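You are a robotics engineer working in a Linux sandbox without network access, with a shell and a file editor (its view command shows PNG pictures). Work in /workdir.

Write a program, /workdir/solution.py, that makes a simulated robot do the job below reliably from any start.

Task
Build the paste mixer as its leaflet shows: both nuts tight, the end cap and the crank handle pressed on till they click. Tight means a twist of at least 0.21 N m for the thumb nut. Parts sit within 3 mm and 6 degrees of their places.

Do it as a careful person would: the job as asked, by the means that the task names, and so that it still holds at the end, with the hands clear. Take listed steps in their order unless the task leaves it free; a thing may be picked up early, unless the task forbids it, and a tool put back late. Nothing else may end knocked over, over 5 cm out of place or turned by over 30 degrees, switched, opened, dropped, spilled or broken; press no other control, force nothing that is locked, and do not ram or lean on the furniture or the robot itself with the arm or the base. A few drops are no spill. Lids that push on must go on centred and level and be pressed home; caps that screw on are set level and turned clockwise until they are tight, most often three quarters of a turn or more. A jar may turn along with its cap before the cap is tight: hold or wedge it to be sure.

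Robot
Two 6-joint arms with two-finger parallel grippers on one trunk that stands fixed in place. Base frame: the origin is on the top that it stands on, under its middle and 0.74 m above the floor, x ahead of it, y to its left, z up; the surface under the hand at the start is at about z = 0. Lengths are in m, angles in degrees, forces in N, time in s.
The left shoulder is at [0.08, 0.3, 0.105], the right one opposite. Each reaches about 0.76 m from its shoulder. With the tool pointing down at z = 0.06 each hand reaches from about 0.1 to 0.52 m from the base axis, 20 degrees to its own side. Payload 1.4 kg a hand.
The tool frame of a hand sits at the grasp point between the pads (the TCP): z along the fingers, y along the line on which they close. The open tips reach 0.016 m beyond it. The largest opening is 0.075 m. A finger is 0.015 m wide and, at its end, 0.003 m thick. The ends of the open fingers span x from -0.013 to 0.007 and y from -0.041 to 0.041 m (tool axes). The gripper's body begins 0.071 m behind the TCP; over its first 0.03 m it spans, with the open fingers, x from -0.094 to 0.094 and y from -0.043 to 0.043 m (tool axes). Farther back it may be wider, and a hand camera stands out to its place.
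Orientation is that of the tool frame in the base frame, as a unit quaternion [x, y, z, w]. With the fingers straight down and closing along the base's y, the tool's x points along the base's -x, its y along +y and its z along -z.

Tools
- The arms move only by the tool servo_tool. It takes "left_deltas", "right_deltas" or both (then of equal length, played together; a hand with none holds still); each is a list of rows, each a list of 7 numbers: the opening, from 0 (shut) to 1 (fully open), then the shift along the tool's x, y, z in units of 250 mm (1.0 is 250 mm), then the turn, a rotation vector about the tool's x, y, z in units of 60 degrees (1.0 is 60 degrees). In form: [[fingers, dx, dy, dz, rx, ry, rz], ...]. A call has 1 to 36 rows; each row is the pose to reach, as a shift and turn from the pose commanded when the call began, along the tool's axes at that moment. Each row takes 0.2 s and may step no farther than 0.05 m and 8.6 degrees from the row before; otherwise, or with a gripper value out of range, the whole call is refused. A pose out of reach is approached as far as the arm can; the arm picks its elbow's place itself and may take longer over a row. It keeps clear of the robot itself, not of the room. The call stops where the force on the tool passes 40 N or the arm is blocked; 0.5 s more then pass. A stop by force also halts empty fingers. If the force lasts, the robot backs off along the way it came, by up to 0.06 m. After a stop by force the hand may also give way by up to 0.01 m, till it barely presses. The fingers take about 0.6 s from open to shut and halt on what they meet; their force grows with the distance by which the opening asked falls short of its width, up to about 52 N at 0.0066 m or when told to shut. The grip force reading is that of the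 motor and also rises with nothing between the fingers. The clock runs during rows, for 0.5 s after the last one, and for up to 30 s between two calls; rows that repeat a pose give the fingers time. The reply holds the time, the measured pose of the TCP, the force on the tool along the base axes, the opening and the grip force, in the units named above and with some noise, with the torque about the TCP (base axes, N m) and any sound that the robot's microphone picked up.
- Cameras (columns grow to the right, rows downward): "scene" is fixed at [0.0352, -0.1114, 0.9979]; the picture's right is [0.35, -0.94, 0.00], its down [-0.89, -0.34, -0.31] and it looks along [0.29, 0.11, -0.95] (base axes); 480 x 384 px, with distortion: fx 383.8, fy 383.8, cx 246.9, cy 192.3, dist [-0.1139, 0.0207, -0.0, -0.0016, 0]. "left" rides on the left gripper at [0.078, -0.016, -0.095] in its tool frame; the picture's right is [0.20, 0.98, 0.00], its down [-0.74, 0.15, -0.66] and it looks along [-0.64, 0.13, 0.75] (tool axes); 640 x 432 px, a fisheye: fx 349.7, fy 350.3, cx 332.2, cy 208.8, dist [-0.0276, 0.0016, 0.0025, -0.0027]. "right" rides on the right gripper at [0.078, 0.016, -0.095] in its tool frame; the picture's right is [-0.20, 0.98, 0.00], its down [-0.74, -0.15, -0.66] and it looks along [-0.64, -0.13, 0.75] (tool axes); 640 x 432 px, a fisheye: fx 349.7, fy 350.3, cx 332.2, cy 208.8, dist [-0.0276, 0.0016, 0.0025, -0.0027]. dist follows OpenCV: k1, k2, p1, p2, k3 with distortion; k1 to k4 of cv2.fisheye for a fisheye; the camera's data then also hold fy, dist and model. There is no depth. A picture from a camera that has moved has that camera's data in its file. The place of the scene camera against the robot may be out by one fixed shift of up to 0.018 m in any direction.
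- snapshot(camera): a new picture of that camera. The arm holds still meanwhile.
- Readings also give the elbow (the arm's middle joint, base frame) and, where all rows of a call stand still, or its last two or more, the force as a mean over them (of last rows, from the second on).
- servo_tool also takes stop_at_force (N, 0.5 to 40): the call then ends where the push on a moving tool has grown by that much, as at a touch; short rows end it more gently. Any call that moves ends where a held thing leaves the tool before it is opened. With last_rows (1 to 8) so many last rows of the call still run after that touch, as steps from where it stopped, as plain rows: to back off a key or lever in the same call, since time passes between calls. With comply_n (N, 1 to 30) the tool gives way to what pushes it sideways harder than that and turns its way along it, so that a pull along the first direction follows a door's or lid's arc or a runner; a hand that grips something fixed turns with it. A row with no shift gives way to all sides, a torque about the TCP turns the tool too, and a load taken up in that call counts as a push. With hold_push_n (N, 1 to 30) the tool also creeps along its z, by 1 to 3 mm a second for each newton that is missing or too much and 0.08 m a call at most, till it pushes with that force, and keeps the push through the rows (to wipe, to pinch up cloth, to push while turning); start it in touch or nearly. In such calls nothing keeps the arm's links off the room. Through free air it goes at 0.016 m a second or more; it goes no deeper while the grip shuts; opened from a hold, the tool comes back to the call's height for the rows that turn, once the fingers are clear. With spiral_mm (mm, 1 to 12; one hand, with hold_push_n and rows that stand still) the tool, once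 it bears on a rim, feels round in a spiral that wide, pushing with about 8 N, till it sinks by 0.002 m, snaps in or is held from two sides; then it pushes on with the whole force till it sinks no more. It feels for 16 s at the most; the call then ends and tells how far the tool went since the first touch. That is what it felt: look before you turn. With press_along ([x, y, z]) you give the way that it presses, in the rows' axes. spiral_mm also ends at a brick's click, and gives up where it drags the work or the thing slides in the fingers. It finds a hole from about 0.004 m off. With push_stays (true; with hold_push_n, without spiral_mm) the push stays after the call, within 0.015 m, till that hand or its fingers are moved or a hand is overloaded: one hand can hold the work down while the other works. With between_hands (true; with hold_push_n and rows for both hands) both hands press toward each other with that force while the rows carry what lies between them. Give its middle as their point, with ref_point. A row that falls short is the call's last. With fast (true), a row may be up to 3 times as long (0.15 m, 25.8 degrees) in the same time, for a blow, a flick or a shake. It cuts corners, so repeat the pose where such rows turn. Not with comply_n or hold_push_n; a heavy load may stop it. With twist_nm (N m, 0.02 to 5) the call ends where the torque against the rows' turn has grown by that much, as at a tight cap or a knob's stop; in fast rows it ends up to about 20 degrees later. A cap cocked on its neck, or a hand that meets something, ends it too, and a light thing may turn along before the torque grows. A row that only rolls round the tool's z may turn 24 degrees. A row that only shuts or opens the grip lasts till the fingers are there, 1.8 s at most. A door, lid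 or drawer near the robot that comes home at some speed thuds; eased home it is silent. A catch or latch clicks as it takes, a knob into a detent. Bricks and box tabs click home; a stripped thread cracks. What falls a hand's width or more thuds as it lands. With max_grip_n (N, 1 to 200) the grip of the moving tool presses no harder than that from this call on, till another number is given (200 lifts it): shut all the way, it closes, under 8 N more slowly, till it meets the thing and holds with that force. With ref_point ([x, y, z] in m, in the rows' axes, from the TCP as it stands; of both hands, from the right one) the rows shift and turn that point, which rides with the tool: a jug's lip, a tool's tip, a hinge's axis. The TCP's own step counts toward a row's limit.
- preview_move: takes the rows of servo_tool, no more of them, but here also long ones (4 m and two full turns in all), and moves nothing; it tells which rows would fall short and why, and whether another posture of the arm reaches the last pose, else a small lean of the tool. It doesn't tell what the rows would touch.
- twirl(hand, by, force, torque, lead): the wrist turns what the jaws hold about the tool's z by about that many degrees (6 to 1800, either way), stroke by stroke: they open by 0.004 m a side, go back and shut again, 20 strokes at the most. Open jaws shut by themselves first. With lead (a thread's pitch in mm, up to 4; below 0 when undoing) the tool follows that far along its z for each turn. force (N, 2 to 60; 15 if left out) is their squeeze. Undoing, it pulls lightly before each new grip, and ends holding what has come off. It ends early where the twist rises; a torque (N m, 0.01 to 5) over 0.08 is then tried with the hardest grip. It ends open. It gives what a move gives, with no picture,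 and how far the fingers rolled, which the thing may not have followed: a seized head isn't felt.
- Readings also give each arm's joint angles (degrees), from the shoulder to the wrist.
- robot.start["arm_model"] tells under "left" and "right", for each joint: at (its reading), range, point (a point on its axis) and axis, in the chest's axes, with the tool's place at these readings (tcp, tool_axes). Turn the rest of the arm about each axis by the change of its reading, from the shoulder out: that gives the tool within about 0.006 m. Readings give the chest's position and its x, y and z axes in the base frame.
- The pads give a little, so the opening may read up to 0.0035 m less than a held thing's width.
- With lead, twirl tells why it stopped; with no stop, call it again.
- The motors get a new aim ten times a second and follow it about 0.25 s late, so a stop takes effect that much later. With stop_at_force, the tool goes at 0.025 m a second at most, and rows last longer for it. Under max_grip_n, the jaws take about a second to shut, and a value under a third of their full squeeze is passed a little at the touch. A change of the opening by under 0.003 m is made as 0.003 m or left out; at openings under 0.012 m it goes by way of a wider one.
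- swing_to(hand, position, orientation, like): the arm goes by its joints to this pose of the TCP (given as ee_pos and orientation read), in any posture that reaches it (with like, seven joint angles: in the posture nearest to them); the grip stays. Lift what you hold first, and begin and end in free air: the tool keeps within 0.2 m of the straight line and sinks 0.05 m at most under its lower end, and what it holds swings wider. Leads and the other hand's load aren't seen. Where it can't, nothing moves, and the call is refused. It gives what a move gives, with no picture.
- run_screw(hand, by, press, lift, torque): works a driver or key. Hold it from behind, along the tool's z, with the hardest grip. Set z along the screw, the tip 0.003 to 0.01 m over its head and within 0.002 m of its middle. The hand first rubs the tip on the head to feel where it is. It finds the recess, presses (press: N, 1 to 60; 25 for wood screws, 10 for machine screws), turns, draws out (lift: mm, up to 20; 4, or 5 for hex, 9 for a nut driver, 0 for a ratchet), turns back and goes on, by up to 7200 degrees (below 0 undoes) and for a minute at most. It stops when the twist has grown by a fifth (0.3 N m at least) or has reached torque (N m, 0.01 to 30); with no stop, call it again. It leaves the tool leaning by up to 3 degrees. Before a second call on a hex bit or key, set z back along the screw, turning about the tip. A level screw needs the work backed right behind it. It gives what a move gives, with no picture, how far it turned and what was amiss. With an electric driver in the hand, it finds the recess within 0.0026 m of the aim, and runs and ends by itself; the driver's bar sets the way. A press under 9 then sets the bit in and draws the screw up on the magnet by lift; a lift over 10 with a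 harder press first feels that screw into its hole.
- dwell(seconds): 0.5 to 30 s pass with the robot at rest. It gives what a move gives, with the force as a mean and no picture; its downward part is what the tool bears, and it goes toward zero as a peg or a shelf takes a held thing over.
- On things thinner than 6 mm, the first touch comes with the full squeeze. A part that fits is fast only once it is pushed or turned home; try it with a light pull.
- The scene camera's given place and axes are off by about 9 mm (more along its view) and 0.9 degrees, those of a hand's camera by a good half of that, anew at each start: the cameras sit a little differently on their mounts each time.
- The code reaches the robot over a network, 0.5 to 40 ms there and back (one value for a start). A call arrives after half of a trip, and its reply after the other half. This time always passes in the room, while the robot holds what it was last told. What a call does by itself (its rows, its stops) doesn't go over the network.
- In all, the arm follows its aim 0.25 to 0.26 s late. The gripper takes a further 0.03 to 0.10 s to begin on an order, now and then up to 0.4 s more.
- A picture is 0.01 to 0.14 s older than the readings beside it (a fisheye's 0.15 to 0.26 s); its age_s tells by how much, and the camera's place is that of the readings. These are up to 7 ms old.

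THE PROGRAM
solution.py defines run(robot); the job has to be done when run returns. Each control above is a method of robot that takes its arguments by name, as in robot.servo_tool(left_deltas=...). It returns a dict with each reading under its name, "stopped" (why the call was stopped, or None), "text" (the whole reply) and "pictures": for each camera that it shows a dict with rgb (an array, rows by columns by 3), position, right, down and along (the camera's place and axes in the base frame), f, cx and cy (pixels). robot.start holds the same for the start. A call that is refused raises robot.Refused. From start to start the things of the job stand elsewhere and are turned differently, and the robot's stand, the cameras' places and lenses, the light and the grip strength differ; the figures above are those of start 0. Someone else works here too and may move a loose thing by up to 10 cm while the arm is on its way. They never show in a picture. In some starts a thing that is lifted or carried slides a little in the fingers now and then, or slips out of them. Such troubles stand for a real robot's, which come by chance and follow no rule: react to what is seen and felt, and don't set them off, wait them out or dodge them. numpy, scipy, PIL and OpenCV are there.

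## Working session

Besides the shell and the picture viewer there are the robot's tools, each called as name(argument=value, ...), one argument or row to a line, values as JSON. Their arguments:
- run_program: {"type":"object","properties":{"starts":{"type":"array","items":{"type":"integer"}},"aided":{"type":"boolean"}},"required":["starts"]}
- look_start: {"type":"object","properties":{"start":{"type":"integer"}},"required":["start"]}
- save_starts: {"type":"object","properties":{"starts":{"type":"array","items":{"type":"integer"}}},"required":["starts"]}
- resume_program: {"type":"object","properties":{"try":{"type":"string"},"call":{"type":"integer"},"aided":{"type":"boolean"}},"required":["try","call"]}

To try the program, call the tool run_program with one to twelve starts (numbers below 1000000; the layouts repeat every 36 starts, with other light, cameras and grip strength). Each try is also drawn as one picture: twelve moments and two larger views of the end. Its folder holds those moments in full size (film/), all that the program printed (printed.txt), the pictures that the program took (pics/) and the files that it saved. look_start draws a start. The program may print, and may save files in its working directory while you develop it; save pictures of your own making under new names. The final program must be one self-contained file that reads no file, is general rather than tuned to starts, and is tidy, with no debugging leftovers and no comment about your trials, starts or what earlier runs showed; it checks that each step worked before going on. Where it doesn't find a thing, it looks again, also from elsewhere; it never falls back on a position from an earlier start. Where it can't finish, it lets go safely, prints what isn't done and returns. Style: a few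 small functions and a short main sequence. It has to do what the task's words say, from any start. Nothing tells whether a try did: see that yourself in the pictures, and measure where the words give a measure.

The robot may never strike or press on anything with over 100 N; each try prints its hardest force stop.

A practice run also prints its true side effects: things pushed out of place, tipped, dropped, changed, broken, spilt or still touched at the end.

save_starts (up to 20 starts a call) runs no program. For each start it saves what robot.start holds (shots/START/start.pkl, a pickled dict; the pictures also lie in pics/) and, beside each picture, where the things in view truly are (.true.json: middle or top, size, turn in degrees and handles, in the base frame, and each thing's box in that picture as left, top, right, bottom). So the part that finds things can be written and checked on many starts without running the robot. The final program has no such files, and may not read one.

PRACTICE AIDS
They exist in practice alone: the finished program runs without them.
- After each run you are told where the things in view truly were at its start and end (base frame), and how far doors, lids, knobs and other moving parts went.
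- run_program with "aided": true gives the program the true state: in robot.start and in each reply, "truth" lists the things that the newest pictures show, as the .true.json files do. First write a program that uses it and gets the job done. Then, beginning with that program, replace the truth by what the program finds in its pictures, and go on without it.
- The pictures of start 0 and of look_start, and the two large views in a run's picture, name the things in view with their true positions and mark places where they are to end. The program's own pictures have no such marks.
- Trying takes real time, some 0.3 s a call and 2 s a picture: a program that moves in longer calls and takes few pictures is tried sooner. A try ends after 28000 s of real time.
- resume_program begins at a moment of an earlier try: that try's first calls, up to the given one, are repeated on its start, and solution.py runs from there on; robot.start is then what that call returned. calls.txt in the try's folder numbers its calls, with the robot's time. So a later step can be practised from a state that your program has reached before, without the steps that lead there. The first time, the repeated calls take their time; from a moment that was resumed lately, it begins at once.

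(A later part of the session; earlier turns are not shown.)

```bash
cd /workdir && cat src/40_belief.py src/50_vision.py src/55_find.py
```

```text
# ---------------------------------------------------------------- what is believed about the scene

class Frame:
    """A pose on a parent frame, whose error is a part of the filter's state."""

    def __init__(self, parent, local, sigma):
        self.world, self.parent, self.local = parent.world, parent, local
        self.index = self.world.enrol(self, sigma)

    @property
    def pose(self):
        return self.parent.pose @ self.local

    def motion(self):
        """How the filter's state moves this frame, as a twist in the base frame."""
        J = self.parent.motion()
        J[:, self.index] += adjoint(self.pose)
        return J

    def correct(self, error):
        self.local = self.local @ from_twist(error)

    def against(self, other):
        """How the filter's state moves this frame against another, in its own axes."""
        return adjoint(inv(self.pose)) @ (self.motion() - other.motion())

    def doubt(self, other):
        H = self.against(other)
        return H @ self.world.P @ H.T

    def attach(self, parent):
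        H, P = self.against(parent), self.world.P
        self.parent, self.local = parent, inv(parent.pose) @ self.pose
        P[self.index] = H @ P
        P[:, self.index] = P @ H.T

    def recast(self, T):
        """Names another pose of the same rigid thing as the frame."""
        A, P = adjoint(inv(T) @ self.pose), self.world.P
        self.local = inv(self.parent.pose) @ T
        P[self.index] = A @ P[self.index]
        P[:, self.index] = P[:, self.index] @ A.T

    def loosen(self, sigma, axes=None, keep=1.0):
        """Adds doubt, given along and about the axes of a pose (its own by default)."""
        P, A = self.world.P, np.eye(6) if axes is None else adjoint(inv(self.pose) @ axes)
        P[self.index] *= keep
        P[:, self.index] *= keep
        P[self.index, self.index] += A * sigma**2 @ A.T

    def put(self, parent, T, sigma, axes=None):
        self.parent, self.local = parent, inv(parent.pose) @ T
        self.loosen(sigma, axes, keep=0.0)

    def tie(self, other, T, sigma, axes=None):
        """Takes in that this frame is at the pose T, which moves with the other frame."""
        axes = self.pose if axes is None else axes
        error = to_twist(inv(axes) @ T @ inv(self.pose) @ axes)
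        self.world.update(adjoint(inv(axes) @ self.pose) @ self.against(other), np.diag(sigma**-2), error / sigma**2)


class Joints(Frame):
    """The arm's chain: each joint has an unknown offset and sags by an unknown amount."""

    def __init__(self, parent):
        super().__init__(parent, np.eye(4), np.r_[np.radians([0.6, 0.7, 0.9, 2, 2, 2.5]), 0, 0.04, 0.05, 0.15, 0.2, 0])
        self.errors, self.reading = np.zeros((2, 6)), np.zeros(6)

    def bend(self, q):
        return self.errors[0] + self.errors[1] * levers(q)

    def correct(self, error):
        self.errors = self.errors + error.reshape(2, 6)
        points, axes, self.local = chain(self.reading + self.bend(self.reading))
        twists = np.c_[np.cross(points, axes), axes].T
        self.twists = np.c_[twists, twists * levers(self.reading)]

    def motion(self):
        J = self.parent.motion()
        J[:, self.index] += adjoint(self.parent.pose) @ self.twists
        return J


class Body(Frame):
    """A frame with a shape."""

    def __init__(self, parent, name, solids, known=False):
        super().__init__(parent, np.eye(4), np.zeros(6))
        self.name, self.solids, self.known, self.fitted = name, solids, known, False
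        low, high = np.min([s.low for s in solids], 0), np.max([s.high for s in solids], 0)
        self.middle, self.size = (low + high) / 2, high - low
        self.world.bodies.append(self)

    @property
    def centre(self):
        return moved(self.pose, self.middle)[0]


class World:
    """The base frame, and the Kalman filter over the errors of all frames in it."""

    pose, clicks = np.eye(4), 0

    def __init__(self):
        self.world, self.P, self.frames, self.bodies, self.arms = self, np.zeros((0, 0)), [], [], []

    def enrol(self, frame, sigma):
        index = slice(len(self.P), len(self.P) + len(sigma))
        self.P = np.pad(self.P, (0, len(sigma)))
        self.P[index, index] = np.diag(sigma**2)
        self.frames.append(frame)
        return index

    def motion(self):
        return np.zeros((6, len(self.P)))

    def update(self, H, information, pull):
        PH = self.P @ H.T
        gain = PH @ inv(np.eye(len(H)) + information @ H @ PH)
        self.P -= gain @ information @ PH.T
        self.P = (self.P + self.P.T) / 2
        for frame in self.frames:
            frame.correct(gain[frame.index] @ pull)

    def all(self, name):
        return [body for body in self.bodies if body.name == name]

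    def now(self):
        """Returns to the arms' present readings after older pictures have been gone through."""
        for arm in self.arms:
            arm.assume(arm.reading, arm.width)

    def saved(self):
        return self.P.copy(), [dict(vars(frame)) for frame in self.frames]

    def restore(self, saved):
        self.P = saved[0].copy()
        for frame, state in zip(self.frames, saved[1]):
            vars(frame).update(state)


class Rig:
    """Where an arm's hand, fingers and camera truly are, given its readings."""

    WANDER = spread(0.5, 0.18)

    def __init__(self, world, side):
        self.world, self.side, self.sign = world, side, 1 if side == "left" else -1
        self.root = pose([0.06, 0.3 * self.sign, 0.105])
        self.foot = Frame(world, self.root, spread([8, 3, 2.5], [0.25, 0.9, 0.1]))
        self.joints = Joints(self.foot)
        self.hand = Body(self.joints, "hand", PALM, known=True)
        self.hand.loosen(self.WANDER)
        self.camera = Frame(self.hand, MOUNT[side], spread([3, 3.5, 5], 0.4))
        self.fingers = [Body(self.hand, "finger", finger(side), known=True) for side in (1, -1)]
        world.arms.append(self)

    def assume(self, reading, width):
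        keep = np.exp(-norm(reading - self.joints.reading) / (60 * DEG))
        self.joints.reading = reading
        self.joints.correct(np.zeros(12))
        self.hand.local = from_twist(keep * to_twist(self.hand.local))
        self.hand.loosen(self.WANDER * np.sqrt(1 - keep**2), keep=keep)
        for body, side in zip(self.fingers, (1, -1)):
            body.local = pose([0, side * width / 2, 0])

    def pose_at(self, q):
        return self.foot.pose @ forward(q + self.joints.bend(q)) @ self.hand.local

    def reading_for(self, T):
        q = inverse(inv(self.foot.pose) @ T @ inv(self.hand.local))
        return q - self.joints.bend(q - self.joints.errors[0])
# ---------------------------------------------------------------- seeing

OPPONENT = np.float32([[0.15, 0.15, 0.15], [1, -1, 0], [0.45, 0.45, -0.9]])


def tone(rgb):
    """Brightness, redness and yellowness on a log scale, where light and colour cast only add a constant."""
    return np.log(np.float32(rgb) + 12) @ OPPONENT.T


def sample(image, pixels):
    return cv2.remap(image, np.float32(pixels), None, cv2.INTER_LINEAR, borderMode=cv2.BORDER_REPLICATE)


def likeness(seen, expected):
    """1 where a step in tone is the expected one, 0 where there is none, below 0 where it is the reverse."""
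    dot = lambda a, b: np.einsum("...c,...c->...", a, b)
    return 2 * dot(seen, expected) / (dot(seen, seen) + dot(expected, expected))


class View:
    """A picture of a hand camera, with the arm's readings at that time."""

    def __init__(self, arm, picture):
        self.arm, self.reading, self.width = arm, arm.reading, arm.width
        self.focal, self.axis = np.array([picture["f"], picture["fy"]]), np.array([picture["cx"], picture["cy"]])
        self.lens = np.r_[picture["dist"][::-1], 1]
        self.rgb = np.float32(picture["rgb"])
        self.clear = np.float32(self.shows(np.indices(self.rgb.shape[1::-1]).T)).copy()
        for body in arm.fingers:
            points = np.vstack([solid.points for solid in body.solids])
            pixels = np.int32(self.project(moved(inv(arm.camera.local) @ body.local, points)))
            for z in np.arange(-0.06, 0.02, 0.01):
                cv2.fillConvexPoly(self.clear, cv2.convexHull(pixels[np.abs(points[:, 2] - z) < 0.009]), 0)
        rail = np.c_[np.full(9, 0.01), np.linspace(-0.08, 0.08, 9), np.full(9, -0.055)]
        rail = self.project(moved(inv(arm.camera.local), rail))
        cv2.fillPoly(self.clear, [np.int32(np.vstack([rail, rail[::-1] + [0, 300]]))], 0)
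        self.clear = cv2.erode(self.clear, np.ones((9, 9)))
        self.rgb *= np.float32(GREY / (np.median(self.rgb[self.clear > 0][::50], 0) + 1))
        self.tone = tone(cv2.GaussianBlur(self.rgb, (0, 0), 0.8))

    def recall(self):
        self.arm.assume(self.reading, self.width)
        return self.arm.camera.pose

    def project(self, points):
        out = np.hypot(points[..., 0], points[..., 1]) + 1e-12
        angle = np.arctan2(out, points[..., 2])
        bent = angle * np.polyval(self.lens, np.minimum(angle, 1.3) ** 2)
        return points[..., :2] * (bent / out)[..., None] * self.focal + self.axis

    def shows(self, pixels, border=5):
        inside = (pixels > border) & (pixels < np.array(self.rgb.shape[1::-1]) - border)
        return inside.all(-1) & (norm((pixels - self.axis) / self.focal, axis=-1) < 0.98)


class Outline:
    """The edges of a body that a view ought to show, each with the step in tone across it."""

    def __init__(self, view, body, solids=None):
        camera, T = view.recall(), body.pose
        self.view, self.body, self.base = view, body, inv(camera) @ T
        solids = [solid for solid in solids or body.solids if solid.paint]
        pieces = [solid.outline(inv(self.base)[:3, 3]) for solid in solids]
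        points, tangents, normals = (np.vstack(a) for a in zip(*pieces))
        paints = np.repeat([solid.paint for solid in solids], [len(p[0]) for p in pieces], 0)
        pixels, ahead, beside = (view.project(moved(self.base, points + d)) for d in (0, tangents, 0.1 * MM * normals))
        clear, behind = backdrop(body.world, camera[:3, 3], moved(T, points + 0.6 * MM * normals))
        steps = tone(paints) - tone(behind)
        keep = clear & view.shows(pixels) & (norm(steps, axis=1) > 0.1)
        across = unit((ahead - pixels)[:, ::-1] * [1, -1])
        across *= np.sign(np.sum(across * (beside - pixels), 1, keepdims=True))
        self.points, self.across, self.steps = points[keep], across[keep], steps[keep]
        self.lengths = np.minimum(norm(ahead - pixels, axis=1), 6)[keep]
        self.length = self.lengths.sum()

    def placed(self, twist):
        """The points' pixels once the body has moved by a twist, and how they follow a further one."""
        twists = twist + np.vstack([np.zeros(6), 1e-5 * np.eye(6)])
        pixels = self.view.project(moved(self.base @ from_twist(twists), self.points))
        return pixels[0], (pixels[1:] - pixels[0]) / 1e-5

    def search(self, doubt):
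        """The best of many poses within the doubt, found by narrowing in on the good ones."""
        values, vectors = np.linalg.eigh(doubt)
        root = (vectors * np.sqrt(np.abs(values))).T
        some = np.searchsorted(np.cumsum(self.lengths), (np.arange(90) + 0.5) / 90 * self.length)
        best, scatter = np.zeros(6), 2.25 * np.eye(6)
        for _ in range(8):
            pixels, J = self.placed(best @ root)
            pixels, J, across = pixels[some], np.tensordot(root, J[:, some], 1), self.across[some]
            slide = np.einsum("knc,nc->nk", J, across)
            reach = np.sqrt(np.mean(np.sum(slide @ scatter * slide, 1)))
            if reach < 1.2:
                break
            tries = RANDOM.multivariate_normal(np.zeros(6), scatter, 300)
            at, apart = pixels + np.tensordot(tries, J, 1), np.clip(reach / 3, 1.5, 12) * across
            seen = sample(self.view.tone, at - apart) - sample(self.view.tone, at + apart)
            scores = likeness(seen, self.steps[some]).mean(1) - 0.004 * np.sum((best + tries) ** 2, 1)
            good = tries[np.argsort(-scores)[:24]]
            best, scatter = best + good[:8].mean(0), np.cov(good.T) + 0.02 * scatter
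        return best @ root

    def edges(self, pixels, reach):
        """How far out from each pixel its edge lies, and whether there is one."""
        offsets = np.arange(-reach - 3, reach + 3.1, 0.5)
        colours = sample(self.view.rgb, pixels[:, None] + offsets[:, None] * self.across[:, None])
        tones = tone(gaussian_filter1d(colours, 1.2, axis=1))
        steps = tones[:, 3:-9] - tones[:, 9:-3]
        strength = np.einsum("nkc,nc->nk", steps, unit(self.steps))
        rows, peak = np.arange(len(pixels)), (strength * (1 - 0.3 * (offsets[6:-6] / reach) ** 2)).argmax(1)
        window = colours[rows[:, None], peak[:, None] + np.arange(13)] @ OPPONENT.T
        profile = np.einsum("nkc,nc->nk", window, window[:, -4:].mean(1) - window[:, :4].mean(1))
        slope = np.maximum(gaussian_filter1d(profile, 1, axis=1, order=1), 0) ** 2 + 1e-9
        out = offsets[peak] + slope @ np.arange(13) / slope.sum(1) / 2 + 0.4 * norm(self.steps[:, 1:], axis=1)
        return out, (likeness(steps[rows, peak], self.steps) > 0.3) & (np.abs(out) < reach)

    def fit(self, doubt):
        """Lays the outline on the picture's edges and returns the share of it that found one."""
        if self.length < 25:
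            return 0.0
        self.twist = self.search(doubt)
        for reach in (4, 3, 2.5):
            pixels, J = self.placed(self.twist)
            out, found = self.edges(pixels, reach)
            A = np.einsum("knc,nc->nk", J, self.across)
            wanted = out + A @ self.twist
            for _ in range(3):
                weights = found * self.lengths / (1 + (out / (reach / 4)) ** 2) ** 2 * 60 / (self.length + 150)
                swell = weights / (weights.sum() + 0.35**-2)
                B = (A - swell @ A).T * weights
                self.information, self.pull = B @ A, B @ wanted
                self.twist = np.linalg.solve(np.eye(6) + doubt @ self.information, doubt @ self.pull)
                out = wanted - A @ self.twist
                self.swell = swell @ out
                out -= swell @ out
        self.good, self.out = found & (np.abs(out) < 1.0), out
        return self.lengths @ self.good / self.length


def backdrop(world, eye, points, ignore=()):
    """Whether the eye sees each point, and the paint of what lies behind it."""
    (front, depth), paint = np.full((2, len(points)), np.inf), np.tile(GREY, (len(points), 1))
    rays = unit(points - eye)
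    for body in world.bodies:
        if body.known and body not in ignore:
            to_body = inv(body.pose)
            origin = moved(to_body, eye)[0]
            toward = (body.middle - origin) @ to_body[:3, :3]
            near = np.flatnonzero(toward @ toward - np.maximum(rays @ toward, 0) ** 2 < body.size @ body.size / 4)
            for solid in body.solids if len(near) else []:
                hit = solid.hit(origin, moved(to_body, points[near]))
                front[near], first = np.minimum(front[near], hit), hit < depth[near]
                if solid.paint:
                    depth[near[first]], paint[near[first]] = hit[first], solid.paint
    return (1 - front) * norm(points - eye, axis=1) < 4 * MM, paint


def match(view, body, least=0.5):
    """Corrects the belief by how the view shows the body. Returns the outline's matched share and its length."""
    outline = Outline(view, body)
    share = outline.fit(body.doubt(view.arm.camera))
    if share > least:
        body.world.update(body.against(view.arm.camera), outline.information, outline.pull)
    return share, outline.length


def track(view, body, jolt, axes=None):
    """Matches a body that may have had a jolt, which is believed only if it explains the view clearly better."""
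    world, before = body.world, body.world.saved()
    best = match(view, body)[0], world.saved()
    for _ in range(2 * (best[0] < 0.88)):
        world.restore(before)
        for scale in (1, 0.25):
            body.loosen(scale * jolt, axes)
            share = match(view, body, 0.35)[0]
        if share > max(best[0] + 0.08, 0.5):
            note("  jolt", body.name, "%.2f -> %.2f" % (best[0], share))  #DEV
            best = share, world.saved()
    world.restore(best[1])
    return best[0]
# ---------------------------------------------------------------- finding things

CELL = 2.5 * MM
MAP_X, MAP_Y = np.arange(-0.06, 0.7, CELL), np.arange(-0.7, 0.86, CELL)


def top_view(views, height):
    """The views' tones on a level plane, against those of the bare table."""
    total, weights = np.zeros((len(MAP_X), len(MAP_Y), 3), np.float32), 1e-3
    coarse = np.dstack(np.meshgrid(MAP_X[::4] + 1.5 * CELL, MAP_Y[::4] + 1.5 * CELL, height, indexing="ij"))
    fine = lambda grid: cv2.resize(np.float32(grid), total.shape[1::-1])
    for view in views:
        points = moved(inv(view.recall()), coarse)
        pixels = fine(view.project(points))
        weight = (sample(view.clear, pixels) * fine(norm(points, axis=-1) ** -6))[..., None]
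        total, weights = total + weight * sample(view.tone, pixels), weights + weight
    plan = (total + 1e-3 * tone(GREY)) / weights - tone(GREY)
    table = cv2.medianBlur(np.uint8(np.clip(128 + 200 * plan[::4, ::4], 0, 255)), 15)
    return plan - np.clip(fine(table) - 128, [-80, -12, -12], [80, 12, 12]).astype(np.float32) / 200


def footprint(solids, T):
    """A filter that answers to the solids' shape, seen from above, on a ground of another colour."""
    reach = max(norm(moved(T, solid.points)[:, :2], axis=1).max() for solid in solids) + 15 * MM
    grid = np.arange(-round(reach / CELL), round(reach / CELL) + 1) * CELL
    points = moved(inv(T), np.dstack(np.meshgrid(grid, grid, 0, indexing="ij")).reshape(-1, 3))
    hits = np.min([solid.hit(moved(inv(T), 5 * UP)[0], points) for solid in solids], 0)
    inside = np.float32(np.isfinite(hits)).reshape(len(grid), -1)
    around = cv2.dilate(inside, np.ones((9, 9))) - cv2.dilate(inside, np.ones((3, 3)))
    return inside / inside.sum() - around / around.sum()


def guesses(body, views, near):
    """Poses on the table where the body's colour and size fit, the best first."""
    main, found = body.solids[0], []
    allowed = np.ones((len(MAP_X), len(MAP_Y)), bool)
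    if near is not None:
        allowed = np.hypot(MAP_X[:, None] - near[0], MAP_Y - near[1]) < near[2]
    for rest in RESTS[body.name]:
        middle, tall = moved(rest, (main.low + main.high) / 2)[0, 2], rest[2, 2] * np.ptp(main.z)
        plans = [top_view(views, middle + share * tall) for share in ((-0.35, 0.35) if tall > 25 * MM else (0,))]
        colour = np.maximum(likeness(plans, tone(main.paint) - tone(GREY)).min(0), 0) ** 3 * ~taken(body)
        symmetric = rest[2, 2] > 0.9 and (body.name in ROUND or body.name in TEETH)
        step = np.clip(6 * MM / body.size[0] * 2, 4 * DEG, 20 * DEG)
        poses = spin(np.arange(0, step if symmetric else np.pi, step)) @ rest
        alike = [solid for solid in body.solids if solid.paint == main.paint]
        answers = np.array([cv2.filter2D(colour, -1, footprint(alike, T)) for T in poses])
        best = answers.max(0)
        for i, j in np.argwhere((best == cv2.dilate(best, np.ones((15, 15)))) & (best > 0.08) & allowed):
            found.append((best[i, j], pose([MAP_X[i], MAP_Y[j], 0]) @ poses[answers[:, i, j].argmax()]))
    return [T for _, T in sorted(found, key=lambda f: -f[0])]


def taken(body):
    """Where other things stand on the map."""
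    mask = np.zeros((len(MAP_X), len(MAP_Y)), np.uint8)
    for other in body.world.bodies:
        if other.known and other is not body and other.parent is body.world:
            points = moved(other.pose, other.solids[0].points)[:, 1::-1]
            cv2.fillConvexPoly(mask, cv2.convexHull(np.int32((points - [MAP_Y[0], MAP_X[0]]) / CELL + 0.5)), 1)
    return cv2.dilate(mask, np.ones((3, 3))) > 0


def lookalikes(body, T):
    """The poses that differ from this one only in small features."""
    if body.name in TEETH:
        return list(T @ spin(np.arange(TEETH[body.name] // 4) * 2 * np.pi / TEETH[body.name]))
    if body.name in ("deck", "cover", "crank") or abs(T[2, 2]) < 0.5:
        main = body.solids[0]
        middle = pose(moved(T, (main.low + main.high) / 2)[0])
        return [T, middle @ spin(np.pi) @ inv(middle) @ T]
    return [T]


def lay(body, T, mm, degrees):
    """Supposes that the body rests on the table, within so much of this pose."""
    if abs(T[2, 2]) > 0.9 and body.name in ROUND:
        degrees = 0
    height, tilt = (6, 3) if body.name in ("deck", "cover") else (0.3, 0.8) if abs(T[2, 2]) < 0.5 else (0.05, 0.03)
    main = body.solids[0]
    body.put(body.world, T, spread([mm, mm, height], [tilt, tilt, degrees]),
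             pose(moved(T, (main.low + main.high) / 2)[0]))
    body.known = True


def best_views(body, views, count):
    """The views that show most of the body."""
    def worth(view):
        points = moved(inv(view.recall()) @ body.pose, body.solids[0].points[::7])
        return np.mean(sample(view.clear, view.project(points)[None])[0] / norm(points, axis=1))
    return [view for view in sorted(views, key=worth, reverse=True)[:count] if worth(view) > 0.3]


def trial(body, T, views):
    """How well the body fits the views near this pose, and the fitted pose. The belief stays as it was."""
    saved = body.world.saved()
    lay(body, T, 4, np.clip(0.4 / body.size[0], 3, 10))
    views = best_views(body, views, 4)
    first = [match(view, body, 0.35)[0] for view in views[:3]]
    shares = [(0.0, 1.0)]
    if max(first, default=0) > 0.4:
        lay(body, body.pose, 0.7, 2)
        shares += [match(view, body) for view in views]
    T = body.pose
    body.world.restore(saved)
    share, length = np.array(shares).T
    return share @ length / length.sum(), T


def locate(body, views, near=None):
    """Searches the views for a body that lies on the table."""
    body.known, trials = False, [(0.0, None)]
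    for guess in guesses(body, views, near)[:6]:
        score, T = trial(body, guess, views)
        trials.append((score, T))
        trials += [trial(body, U, views) for U in lookalikes(body, T)[1:] if score > 0.3]
        if max(t[0] for t in trials) > 0.8:
            break
    score, T = max(trials, key=lambda t: t[0])
    note("locate", body.name, [round(t[0], 2) for t in trials[1:]])  #DEV
    if score > 0.55:
        lay(body, T, 2, 3)
        for view in best_views(body, views, 6):
            match(view, body)
    return body.known
```

```bash
cd /workdir && cat src/60_motion.py src/65_plan.py src/70_look.py
```

```text
# ---------------------------------------------------------------- moving

WIDEST = 75 * MM
ROW_UNITS, ROW_LIMITS = spread(250, 60), np.array([45 * MM, 8.2 * DEG])


def hand_balls(width):
    """Balls (x, y, z, radius) that cover the hand with its camera, in the tool frame."""
    balls = [[x, y, -84, 24] for x in (-6, -30, -54, -78) for y in (-33, 0, 33)]
    balls += [[-44, 0, -125, 44], [86, 12, -105, 23], [86, -12, -105, 23]]
    balls += [[x, 0, -115, 18] for x in (10, 35, 60)]
    for z in (14.5, 10, 5, -1, -8, -16, -25, -35, -46, -58):
        back, front, face, thick = (np.interp(z, FINGER[:, 0], column) for column in FINGER.T[1:])
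        across = np.linspace(back + thick / 2, front - thick / 2, int((front - back) / max(5, 0.9 * thick)) + 1)
        balls += [[x, side * (width / MM / 2 + face + thick / 2), z, thick * 0.55] for x in across for side in (1, -1)]
    return np.array(balls) * MM


def wrist_balls(q):
    """Centres of balls, 42 mm in radius, that cover the wrist and the motor that stands out from it."""
    points, axes, _ = chain(q)
    return np.concatenate([points[..., 3:5, :], points[..., 4:, :] - [[0.04], [0.07]] * axes[..., 4:5, :]], -2)


def room(world, points, radii, ignore=()):
    """The least gap between each set of balls and the table or any body."""
    gaps = points[..., 2].copy()
    for body in world.bodies:
        if body.known and body not in ignore:
            local = moved(inv(body.pose), points)
            near = (np.abs(local - body.middle) - body.size / 2).max(-1) < radii + 20 * MM
            for solid in body.solids if near.any() else []:
                gaps[near] = np.minimum(gaps[near], solid.gap(local[near]))
    return np.minimum((gaps - radii).min(-1), 20 * MM)


def through(points):
    """Closely spaced joint angles along straight legs."""
    legs = [np.linspace(a, b, int(norm((b - a) * [3, 3, 3, 2, 2, 1]) / (5 * DEG)) + 2)[1:] for a, b in zip(points, points[1:])]
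    return np.vstack([points[0], *legs])


def thinned(path):
    """As few of the poses as the limits for one row allow."""
    kept = [path[0]]
    for here, beyond in zip(path[1:], path[2:]):
        if (norm(to_twist(inv(kept[-1]) @ beyond).reshape(2, 3), axis=1) > ROW_LIMITS).any():
            kept.append(here)
    return np.array(kept[1:] + [path[-1]])


class Arm(Rig):
    """Moves one arm. Poses are true ones, in the base frame; aim is the pose last commanded, as the motors read."""

    def __init__(self, world, robot, side):
        super().__init__(world, side)
        self.robot, self.opening, self.load = robot, WIDEST, None
        self.mirror = np.array([self.sign, 1, 1, 1, self.sign, self.sign])
        self.read(robot.start)
        self.aim, self.lead, self.adrift = forward(self.reading), np.zeros(6), False

    def read(self, reply):
        tool = pose(reply[self.side + "_ee_pos"], Rotation.from_quat(reply[self.side + "_orientation"]).as_matrix())
        self.reply, self.reading, self.width = reply, inverse(inv(self.root) @ tool), reply[self.side + "_grip_width"]
        self.assume(self.reading, self.width)
        self.world.clicks += "click" in reply.get("text", "")

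    def snap(self):
        picture = self.robot.snapshot(camera=self.side)["pictures"][self.side]
        self.assume(self.reading, self.width)
        self.view = View(self, picture)
        return self.view

    def play(self, path, **options):
        """Sends poses as rows. Returns why the arm stopped early, if it did."""
        for poses in np.array_split(path, -(-len(path) // 36)):
            rows = np.c_[np.full(len(poses), self.opening / WIDEST), to_twist(inv(self.aim) @ poses) / ROW_UNITS]
            self.read(self.robot.servo_tool(**{self.side + "_deltas": rows.tolist()}, **options))
            if self.reply["stopped"] or "out of reach" in self.reply["text"]:
                self.aim, self.adrift = forward(self.reading), True
                return self.reply["stopped"] or "out of reach"
            self.aim = poses[-1]
        return None

    def follow(self, points, **options):
        return self.play(thinned(forward(through([inverse(self.aim), *points]))), **options)

    def room(self, T, width=None, ignore=(), laden=True):
        balls = hand_balls(max(self.width, self.opening) if width is None else width)
        if self.load and laden:
            points = moved(self.load.local, np.vstack([solid.points for solid in self.load.solids]))
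            balls = np.vstack([balls, np.pad(points[::len(points) // 150 + 1], ((0, 0), (0, 1)))])
        wrist = moved(self.foot.pose, wrist_balls(inverse(inv(self.foot.pose) @ T)))
        points, radii = np.concatenate([moved(T, balls[:, :3]), wrist], -2), np.r_[balls[:, 3], [42 * MM] * 4]
        return room(self.world, points, radii, (self.hand, *self.fingers, self.load, *ignore))

    def route(self, goal):
        """Joint angles to pass on a free way to the goal; the detour grows until there is one."""
        start = inverse(self.aim)
        gaps = lambda q: np.minimum(self.room(self.pose_at(q)), 12 * MM + 0.2 * fold(q))
        ends = gaps(np.array([start, goal]))
        for detour in np.linspace(0, 1, 250) ** 0.7:
            shares = np.array([[RANDOM.uniform(0, 0.4)], [RANDOM.uniform(0.6, 1)]])
            sideways = RANDOM.normal([0, -40, -10, 0, 0, 0], [15, 20, 25, 20, 15, 15], (2, 6)) * DEG
            points = [start, *np.clip(start + shares * (goal - start) + detour * sideways, LOW + DEG, HIGH - DEG), goal]
            path = through(points)
            places = forward(path)[:, :3, 3]
            away = norm(places[:, None] - places[[0, -1]], axis=2)
            if (gaps(path) > np.minimum((ends - MM + 0.15 * away).min(1), 12 * MM)).all():
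                return points[1:]
        raise Setback("no free way for the arm")

    def travel(self, goal):
        self.lead = np.zeros(6)
        stopped = self.follow(self.route(goal))
        if stopped:
            raise Setback(stopped)
        if self.adrift:
            T = self.root @ self.aim
            note("drift", show(inv(self.aim) @ forward(self.reading)))  #DEV
            self.read(self.robot.swing_to(hand=self.side, position=T[:3, 3].tolist(), like=self.reply[self.side + "_joint angles"],
                                          orientation=Rotation.from_matrix(T[:3, :3]).as_quat().tolist()))
            note("after", show(inv(self.aim) @ forward(self.reading)))  #DEV
            self.adrift = False
        self.expect_free()

    def expect_free(self):
        if norm((self.aim - forward(self.reading))[:3, 3]) > 9 * MM:
            self.glide(rise(5 * MM) @ self.hand.pose)
            raise Setback("something is in the arm's way")

    def glide(self, *poses, opening=None, pace=10 * MM, push=0.0, **options):
        """Sets the fingers, then moves the hand along straight lines through the poses, by so much a row at most."""
        path = [self.aim]
        if opening is not None:
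            path, self.opening = 2 * path, min(opening, WIDEST)
        for T in poses:
            q = self.reading_for(T)
            start, goal = path[-1], forward(np.clip(q + self.lead + lead_for(q, push), LOW, HIGH))
            twist = to_twist(inv(start) @ goal)
            count = int(max(norm(twist[:3]) / pace, norm(twist[3:]) / ROW_LIMITS[1] / (3 if options.get("fast") else 1))) + 1
            path += list(start @ from_twist(np.outer(np.arange(1, count + 1) / count, twist)))
        return self.play(np.array(path[1:]), **options)

    def lift(self, height, **options):
        """Raises the hand by so much, or as far as the arm reaches."""
        poses = rise(np.linspace(0, height, 9)) @ self.hand.pose
        reached = np.cumprod(slack(self.reading_for(poses)) > DEG)
        self.glide(poses[max(reached.sum() - 1, 0)], pace=15 * MM, **options)

    def settle(self, T, within):
        """Goes to the pose and leads the command until friction leaves the hand close enough, seen from above."""
        for _ in range(7):
            self.glide(T)
            if norm((self.hand.pose - T)[:3, 3] * [1, 1, 0.4]) < within:
                break
            self.lead = np.clip(self.lead + 0.5 * (self.reading_for(T) - self.reading), -1.5 * DEG, 1.5 * DEG)

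    def park(self):
        goal = np.radians([25, -40, 112, 84, 0, 0]) * self.mirror
        if norm(goal - self.reading) > 5 * DEG:
            self.travel(goal)

    @property
    def pads(self):
        return self.hand.pose @ pose(PAD)

    @property
    def other(self):
        return next(arm for arm in self.world.arms if arm is not self)
# ---------------------------------------------------------------- choosing grips

TIPS = np.array([[7.3, 0, 15.7], [-3.8, 0, 15.7], [-16, 0, 2]]) * MM
GRIPS = {"long sleeve": (20, 41), "short sleeve": (20, 17), "bush": (18, 8.4), "drive gear": (18, 33),
         "small gear": (20, 19.2), "nut": (29.5, 10.5), "cap": (18, 9.7), "beater": (11, 73), "handle": (22, 20),
         "crank": (22, 8.4), "deck": (54, 1), "cover": (44, 1), "bowl": (10, 36)}


def pointing(place, azimuth, tilt):
    """Hand poses with the pads at a place; the fingers lean from straight down toward the azimuth."""
    return pose(place, turn(2, azimuth) @ turn(1, -tilt) @ np.diag([-1.0, 1, -1])) @ pose(-PAD)


def grips(part, T):
    """Ways to hold the part where it rests at T, as hand poses in the part's frame, and how poor each is."""
    height = GRIPS[part.name][1] * MM
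    tilts, around = np.radians(np.arange(-40, 61, 5))[:, None], np.radians(np.arange(0, 360, 15))
    if abs(T[2, 2]) < 0.7:
        along = heading(T[:3, 2]) + np.array([0, np.pi])
        hands = pointing(moved(T, height * UP)[0], along, tilts)
    elif part.name == "bowl":
        wall = pose([0, 53 * MM, height], turn(0, -14 * DEG))
        hands = (T @ spin(around) @ wall)[:, None, None] @ pointing(0 * UP, np.array([0, np.pi]), tilts[4:17:2])
    elif part.name in ("deck", "cover", "crank"):
        places = [[x * MM, 0, height + z * MM] for x in ((12, 22) if part.name == "crank" else range(-45, 46, 15))
                  for z in ((0,) if part.name == "crank" else (0, 6))]
        hands = T @ pointing(np.array(places)[:, None, None], np.array([0, np.pi]), tilts[2:19:2])
    else:
        hands = T @ pointing(height * UP, around, tilts[2::2])
    hands = hands.reshape(-1, 4, 4)
    pad = moved(hands, PAD)[:, 0, 2]
    tip = moved(hands, TIPS)[..., 2].min(1)
    held = inv(T) @ rise(np.maximum(pad - 7.2 * MM, 1.2 * MM) - tip) @ hands
    place = moved(held, PAD)[:, 0]
    cost = (np.arccos(-held[:, 2, 2].clip(-1, 1)) / (45 * DEG)) ** 2
    if part.name in ("deck", "cover"):
        cost += (place[:, 0] / (35 * MM)) ** 2 + place[:, 2] / (8 * MM)
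    return held, cost


def strain(arm, T, lifts):
    """How awkward it is for the arm to hold the hand at each pose and at the given heights above it."""
    q = arm.reading_for(rise(np.array(lifts))[:, None] @ T)
    spare = slack(q).min(0)
    cost = 0.5 * np.exp(-spare / (8 * DEG)) + ((q[0, :, 4:] / np.radians([60, 150])) ** 2).sum(1)
    return np.where(spare > 3 * DEG, cost + np.exp(-fold(q).min(0) / (10 * MM)), np.inf)


def crowding(arm, T, width, ignore):
    gap = arm.room(rise(np.array([4, 25]) * MM)[:, None] @ T, width, (arm.other.hand, *arm.other.fingers, *ignore), False)
    return np.where(gap.min(0) > 1.5 * MM, np.exp(-gap / (3 * MM)).sum(0) * 4, np.inf)


def best_carry(arm, part, T, goals, lift, held=None):
    """The cheapest way for an arm to take the part from T to one of the goals: cost, grip and goal."""
    width = GRIPS[part.name][0] * MM
    if held is None:
        held, cost = grips(part, T)
        cost += strain(arm, T @ held, [0, 40 * MM])
        good = np.argsort(cost)[:min(np.isfinite(cost).sum(), 120)]
        held, cost = held[good], cost[good] + crowding(arm, T @ held[good], width + 11 * MM, [part])
    else:
        held, cost = held[None], np.zeros(1)
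    hands = (goals[:, None] @ held).reshape(-1, 4, 4)
    cost = np.tile(cost, len(goals)) + strain(arm, hands, [-10 * MM, lift + 10 * MM])
    order = np.argsort(cost)[:np.isfinite(cost).sum()]
    for batch in np.array_split(order[:900], range(60, min(len(order), 900), 60)):
        total = cost[batch] + crowding(arm, hands[batch], width + 7 * MM, [part])
        if np.isfinite(total).any():
            goal, grip = divmod(batch[total.argmin()], len(held))
            return total.min(), held[grip], goals[goal]
    return np.inf, None, None


def resting_places(part, count):
    """Poses for the part on bare table, well clear of everything else."""
    world = part.world
    free = cv2.distanceTransform(np.uint8(world.bare & ~taken(part)), cv2.DIST_L2, 5) * CELL
    cells = np.argwhere((free > 35 * MM) & (np.abs(MAP_X[:, None] - 0.32) < 0.18) & (np.abs(MAP_Y) < 0.45))
    cells = cells[RANDOM.integers(len(cells), size=10 * count)]
    places = pose(np.c_[MAP_X[cells[:, 0]], MAP_Y[cells[:, 1]], 0 * cells[:, 0]], turn(2, RANDOM.uniform(0, 7, len(cells))))
    places = places @ RESTS[part.name][0]
    cells = np.int32((moved(places, part.solids[0].points[::9])[..., :2] - [MAP_X[0], MAP_Y[0]]) / CELL)
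    return places[free[cells[..., 0], cells[..., 1]].min(1) > 22 * MM][:count]


def plan_carry(part, goals, lift):
    """Arm, grip and goal for the next carry, and whether the goal is just a stop on the table."""
    arms, T = part.world.arms, part.pose
    plans = [(*best_carry(arm, part, T, goals, lift), arm, False) for arm in arms]
    for k, stop in enumerate(resting_places(part, 80)):
        if min(plan[0] for plan in plans) < 5 + k / 6:
            break
        stops = pose(stop[:3, 3] * [1, 1, 0]) @ spin(np.arange(8) * np.pi / 4) if stop[2, 2] > 0.9 and part.name in ROUND \
            else stop[None]
        first = min(((*best_carry(arm, part, T, stops, 30 * MM), arm) for arm in arms), key=lambda plan: plan[0])
        if np.isfinite(first[0]):
            second = min(best_carry(arm, part, stop, goals, lift)[0] for arm in arms)
            plans.append((0.4 * first[0] + min(second, 30) + 2, *first[1:], True))
    cost, held, goal, arm, stop = min(plans, key=lambda plan: plan[0])
    note("plan", part.name, arm.side, "cost %.1f" % cost, "stop" if stop else "", len(plans), "tilt", None if held is None else round(np.arccos(-held[2, 2]) / DEG))  #DEV
    if not np.isfinite(cost):
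        raise Setback("no grip reaches the " + part.name)
    return arm, held, goal, stop


def plan_stroke(nut, seat):
    """The arm and the hand poses, about the upright nut, of the best clockwise stroke."""
    plans = []
    for arm in nut.world.arms:
        for tilt in range(0, 51, 5):
            held = pointing(11.5 * MM * UP, np.radians(np.arange(360, -360, -10)), tilt * DEG)
            cost = strain(arm, seat.pose @ held, [0, 35 * MM]) + crowding(arm, seat.pose @ held, 46 * MM, [nut]) / 4
            cost[1:][np.abs(np.diff(arm.reading_for(seat.pose @ held)[:, 5])) > 1] = np.inf
            for count in range(5, 22, 2):
                means = np.lib.stride_tricks.sliding_window_view(cost, count).mean(1)
                plans.append((means.min() + (tilt / 30) ** 2 + 50 / count, arm, held[means.argmin():][:count:2]))
    cost, arm, held = min(plans, key=lambda plan: plan[0])
    note("stroke", arm.side, "cost %.1f" % cost, "tilt", round(np.arccos(-held[0, 2, 2]) / DEG), "degrees", 20 * len(held) - 20)  #DEV
    if not np.isfinite(cost):
        raise Setback("no hand can turn the nut")
    return arm, held


def plan_press(part):
    """The arm and the hand pose that best set the shut fingertips on top of the part."""
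    top = moved(part.pose, part.size[2] * UP)[0]
    hands = pointing(top, np.radians(np.arange(0, 360, 15)), np.radians(np.arange(0, 51, 5))[:, None]).reshape(-1, 4, 4)
    tips = moved(hands, TIPS[:2])
    hands[:, :3, 3] += top - np.c_[tips.mean(1)[:, :2], tips[..., 2].min(1)]
    plans = []
    for arm in part.world.arms:
        cost = strain(arm, hands, [-15 * MM, 25 * MM]) + crowding(arm, hands, 30 * MM, [part])
        cost += [(norm(lead_for(q, 25)[3:]) / (6 * DEG)) ** 2 for q in arm.reading_for(hands)]
        plans.append((cost.min(), arm, hands[cost.argmin()]))
    cost, arm, T = min(plans, key=lambda plan: plan[0])
    note("press", arm.side, "cost %.1f" % cost, "tilt", round(np.arccos(-T[2, 2]) / DEG), lead_for(arm.reading_for(T), 25) / DEG)  #DEV
    if not np.isfinite(cost):
        raise Setback("no hand can press the " + part.name)
    return arm, T
# ---------------------------------------------------------------- looking

SWEEP = ([(yaw, -35, 108, 84, 0, 0) for yaw in (25, 0, -25, -50)]
         + [(yaw, -25, 100, 84, 25, -90) for yaw in (-25, 5, 35, 65, 95)]
         + [(yaw, 12, 70, 80, -25, 90) for yaw in (20, 0, -20, -40, -60)]
         + [(yaw, -15, 95, 84, -20, 100) for yaw in (-65, -90)])


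def sweep(arm):
    """Pictures of the whole table from high above."""
    views = []
    arm.other.park()
    arm.opening = 20 * MM
    for degrees in SWEEP:
        goal = np.radians(degrees) * arm.mirror
        if arm.room(arm.pose_at(goal)) > 12 * MM:
            arm.travel(goal)
            arm.play(arm.aim[None])
            views.append(arm.snap())
    arm.park()
    return views


def sight_fingers(arm):
    """Finds how the camera sits on the hand, from the fingers against the wall."""
    arm.follow([np.radians([0, 5, 70, 75, 0, 0]), np.radians([-10, -40, 90, 50, 0, 0]) * arm.mirror])
    for opening in (75, 50, 28):
        arm.glide(opening=opening * MM)
        view = arm.snap()
        shares = [match(view, finger)[0] for finger in arm.fingers]
        note("fingers", np.round(shares, 2))  #DEV
    arm.park()


def add_obstacle(world, solids, T=np.eye(4)):
    Body(world, "obstacle", solids, known=True).local = T


def map_obstacles(world, views):
    """Notes the leaflet and whatever else of wood or copper stands about, and where the table is bare."""
    base, leaflet = world.all("base")[0], world.all("leaflet")[0]
    for T in guesses(leaflet, views, (0.62, base.centre[1], 0.15))[:1]:
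        leaflet.local, leaflet.known = T @ spin(np.pi * (T[0, 1] < 0)), True
    plan = top_view(views, 12 * MM)
    brown = np.uint8((likeness(plan[..., 1:], (tone(WOOD) - tone(GREY))[1:]) > 0.75) & ~taken(world.arms[0].hand))
    tall = cv2.morphologyEx(brown, cv2.MORPH_OPEN, np.ones((13, 13)))
    for mask, height in ((tall, 100), (brown & ~cv2.dilate(tall, np.ones((9, 9))), 12)):
        for contour in cv2.findContours(mask, cv2.RETR_EXTERNAL, cv2.CHAIN_APPROX_SIMPLE)[0]:
            if np.ptp(contour, axis=0).max() * CELL > 45 * MM:
                add_obstacle(world, [Solid(GLOSS, [0, height], (contour[:, 0, ::-1] * CELL + [MAP_X[0], MAP_Y[0]]) / MM)])
    world.bare = np.tile(np.abs(MAP_Y - base.centre[1]) < 0.47, (len(MAP_X), 1))


def survey(world):
    """Calibrates both arms on the mixer's base and finds the parts."""
    add_obstacle(world, [lathe(GLOSS, [0, 60, 61, 600], [110, 110, 60, 60])])
    for arm in world.arms:
        add_obstacle(world, [Solid(GLOSS, [0, 20], box(76, 204)), Solid(GLOSS, [20, 160], disc(100))], rise(-0.105) @ arm.root)
        sight_fingers(arm)
    world.views = views = [view for arm in world.arms for view in sweep(arm)]
    base = world.all("base")[0]
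    T = guesses(base, views, None)[0]
    lay(base, T @ spin(np.pi * (T[1, 0] > 0)), 15, 5)
    shares = [match(view, base)[0] for view in best_views(base, views, 20)]
    note("base", np.round(shares, 2))  #DEV
    for body in list(world.bodies):
        if not body.known and body.name != "leaflet":
            locate(body, views)
    map_obstacles(world, views)
    world.now()


def look(arm, *bodies):
    """Takes a picture and matches the mixer and the given bodies. Returns the matched share of each."""
    view = arm.snap()
    for body in arm.world.bodies:
        if body.name in ("base", "deck", "cover") and body.fitted and body not in bodies:
            match(view, body, 0.6)
    return [match(view, body)[0] for body in bodies]


def viewpoints(arm, place, distance, steepest=10, flattest=60):
    """Joint angles from which the camera has a free sight of a place, the nearest first."""
    count = 3000
    T = pointing(0 * UP, RANDOM.uniform(-np.pi, np.pi, count), RANDOM.uniform(-35, 45, count) * DEG)
    T = T @ spin(RANDOM.uniform(-50, 50, count) * DEG, 0)
    eye, spot = np.moveaxis(moved(T @ arm.camera.local, np.array([0 * UP, distance * unit(np.array([0, -0.27, 1]))])), 1, 0)
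    T[:, :3, 3] += place - spot
    q, slope = arm.reading_for(T), np.arccos((eye - spot)[:, 2] / distance) / DEG
    good = np.flatnonzero((slack(q) > 3 * DEG) & (fold(q) > 0) & (slope > steepest) & (slope < flattest))[:150]
    good = good[arm.room(T[good]) > 15 * MM]
    good = good[np.argsort(norm(q[good] - arm.reading, axis=1))]
    return q[good], (place + eye - spot)[good]


def views_of(arm, place, distance, count, **slopes):
    """Pictures of a place from different sides."""
    views, (options, eyes) = [], viewpoints(arm, place, distance, **slopes)
    while len(views) < count and len(options):
        apart = 0.0
        if backdrop(arm.world, eyes[0], place[None], (arm.hand, *arm.fingers))[0][0]:
            arm.other.park()
            arm.travel(options[0])
            arm.play(arm.aim[None])
            views.append(arm.snap())
            apart = 0.5 * distance
        others = norm(eyes - eyes[0], axis=1) > apart
        options, eyes = options[others], eyes[others]
    return views


def find(part):
    """Looks for a part that is not where it was thought: near that place, behind the stand, then all over."""
    world = part.world
    places = [part.centre * [1, 1, 0]] if part.known else []
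    places += [stand.centre * [1, 1, 0] + [0.07, 0, 0] for stand in world.all("stand") if stand.known]
    part.known = part.fitted = False
    for place in places:
        arm = world.arms[int(place[1] < 0)]
        arm.other.park()
        views = views_of(arm, place + 20 * MM * UP, 0.26, 3, flattest=40)
        if views and locate(part, views, (*place[:2], 0.2)):
            break
    else:
        locate(part, [view for arm in world.arms for view in sweep(arm)])
    world.now()
    if not part.known:
        raise Setback("the %s is nowhere to be seen" % part.name)
```

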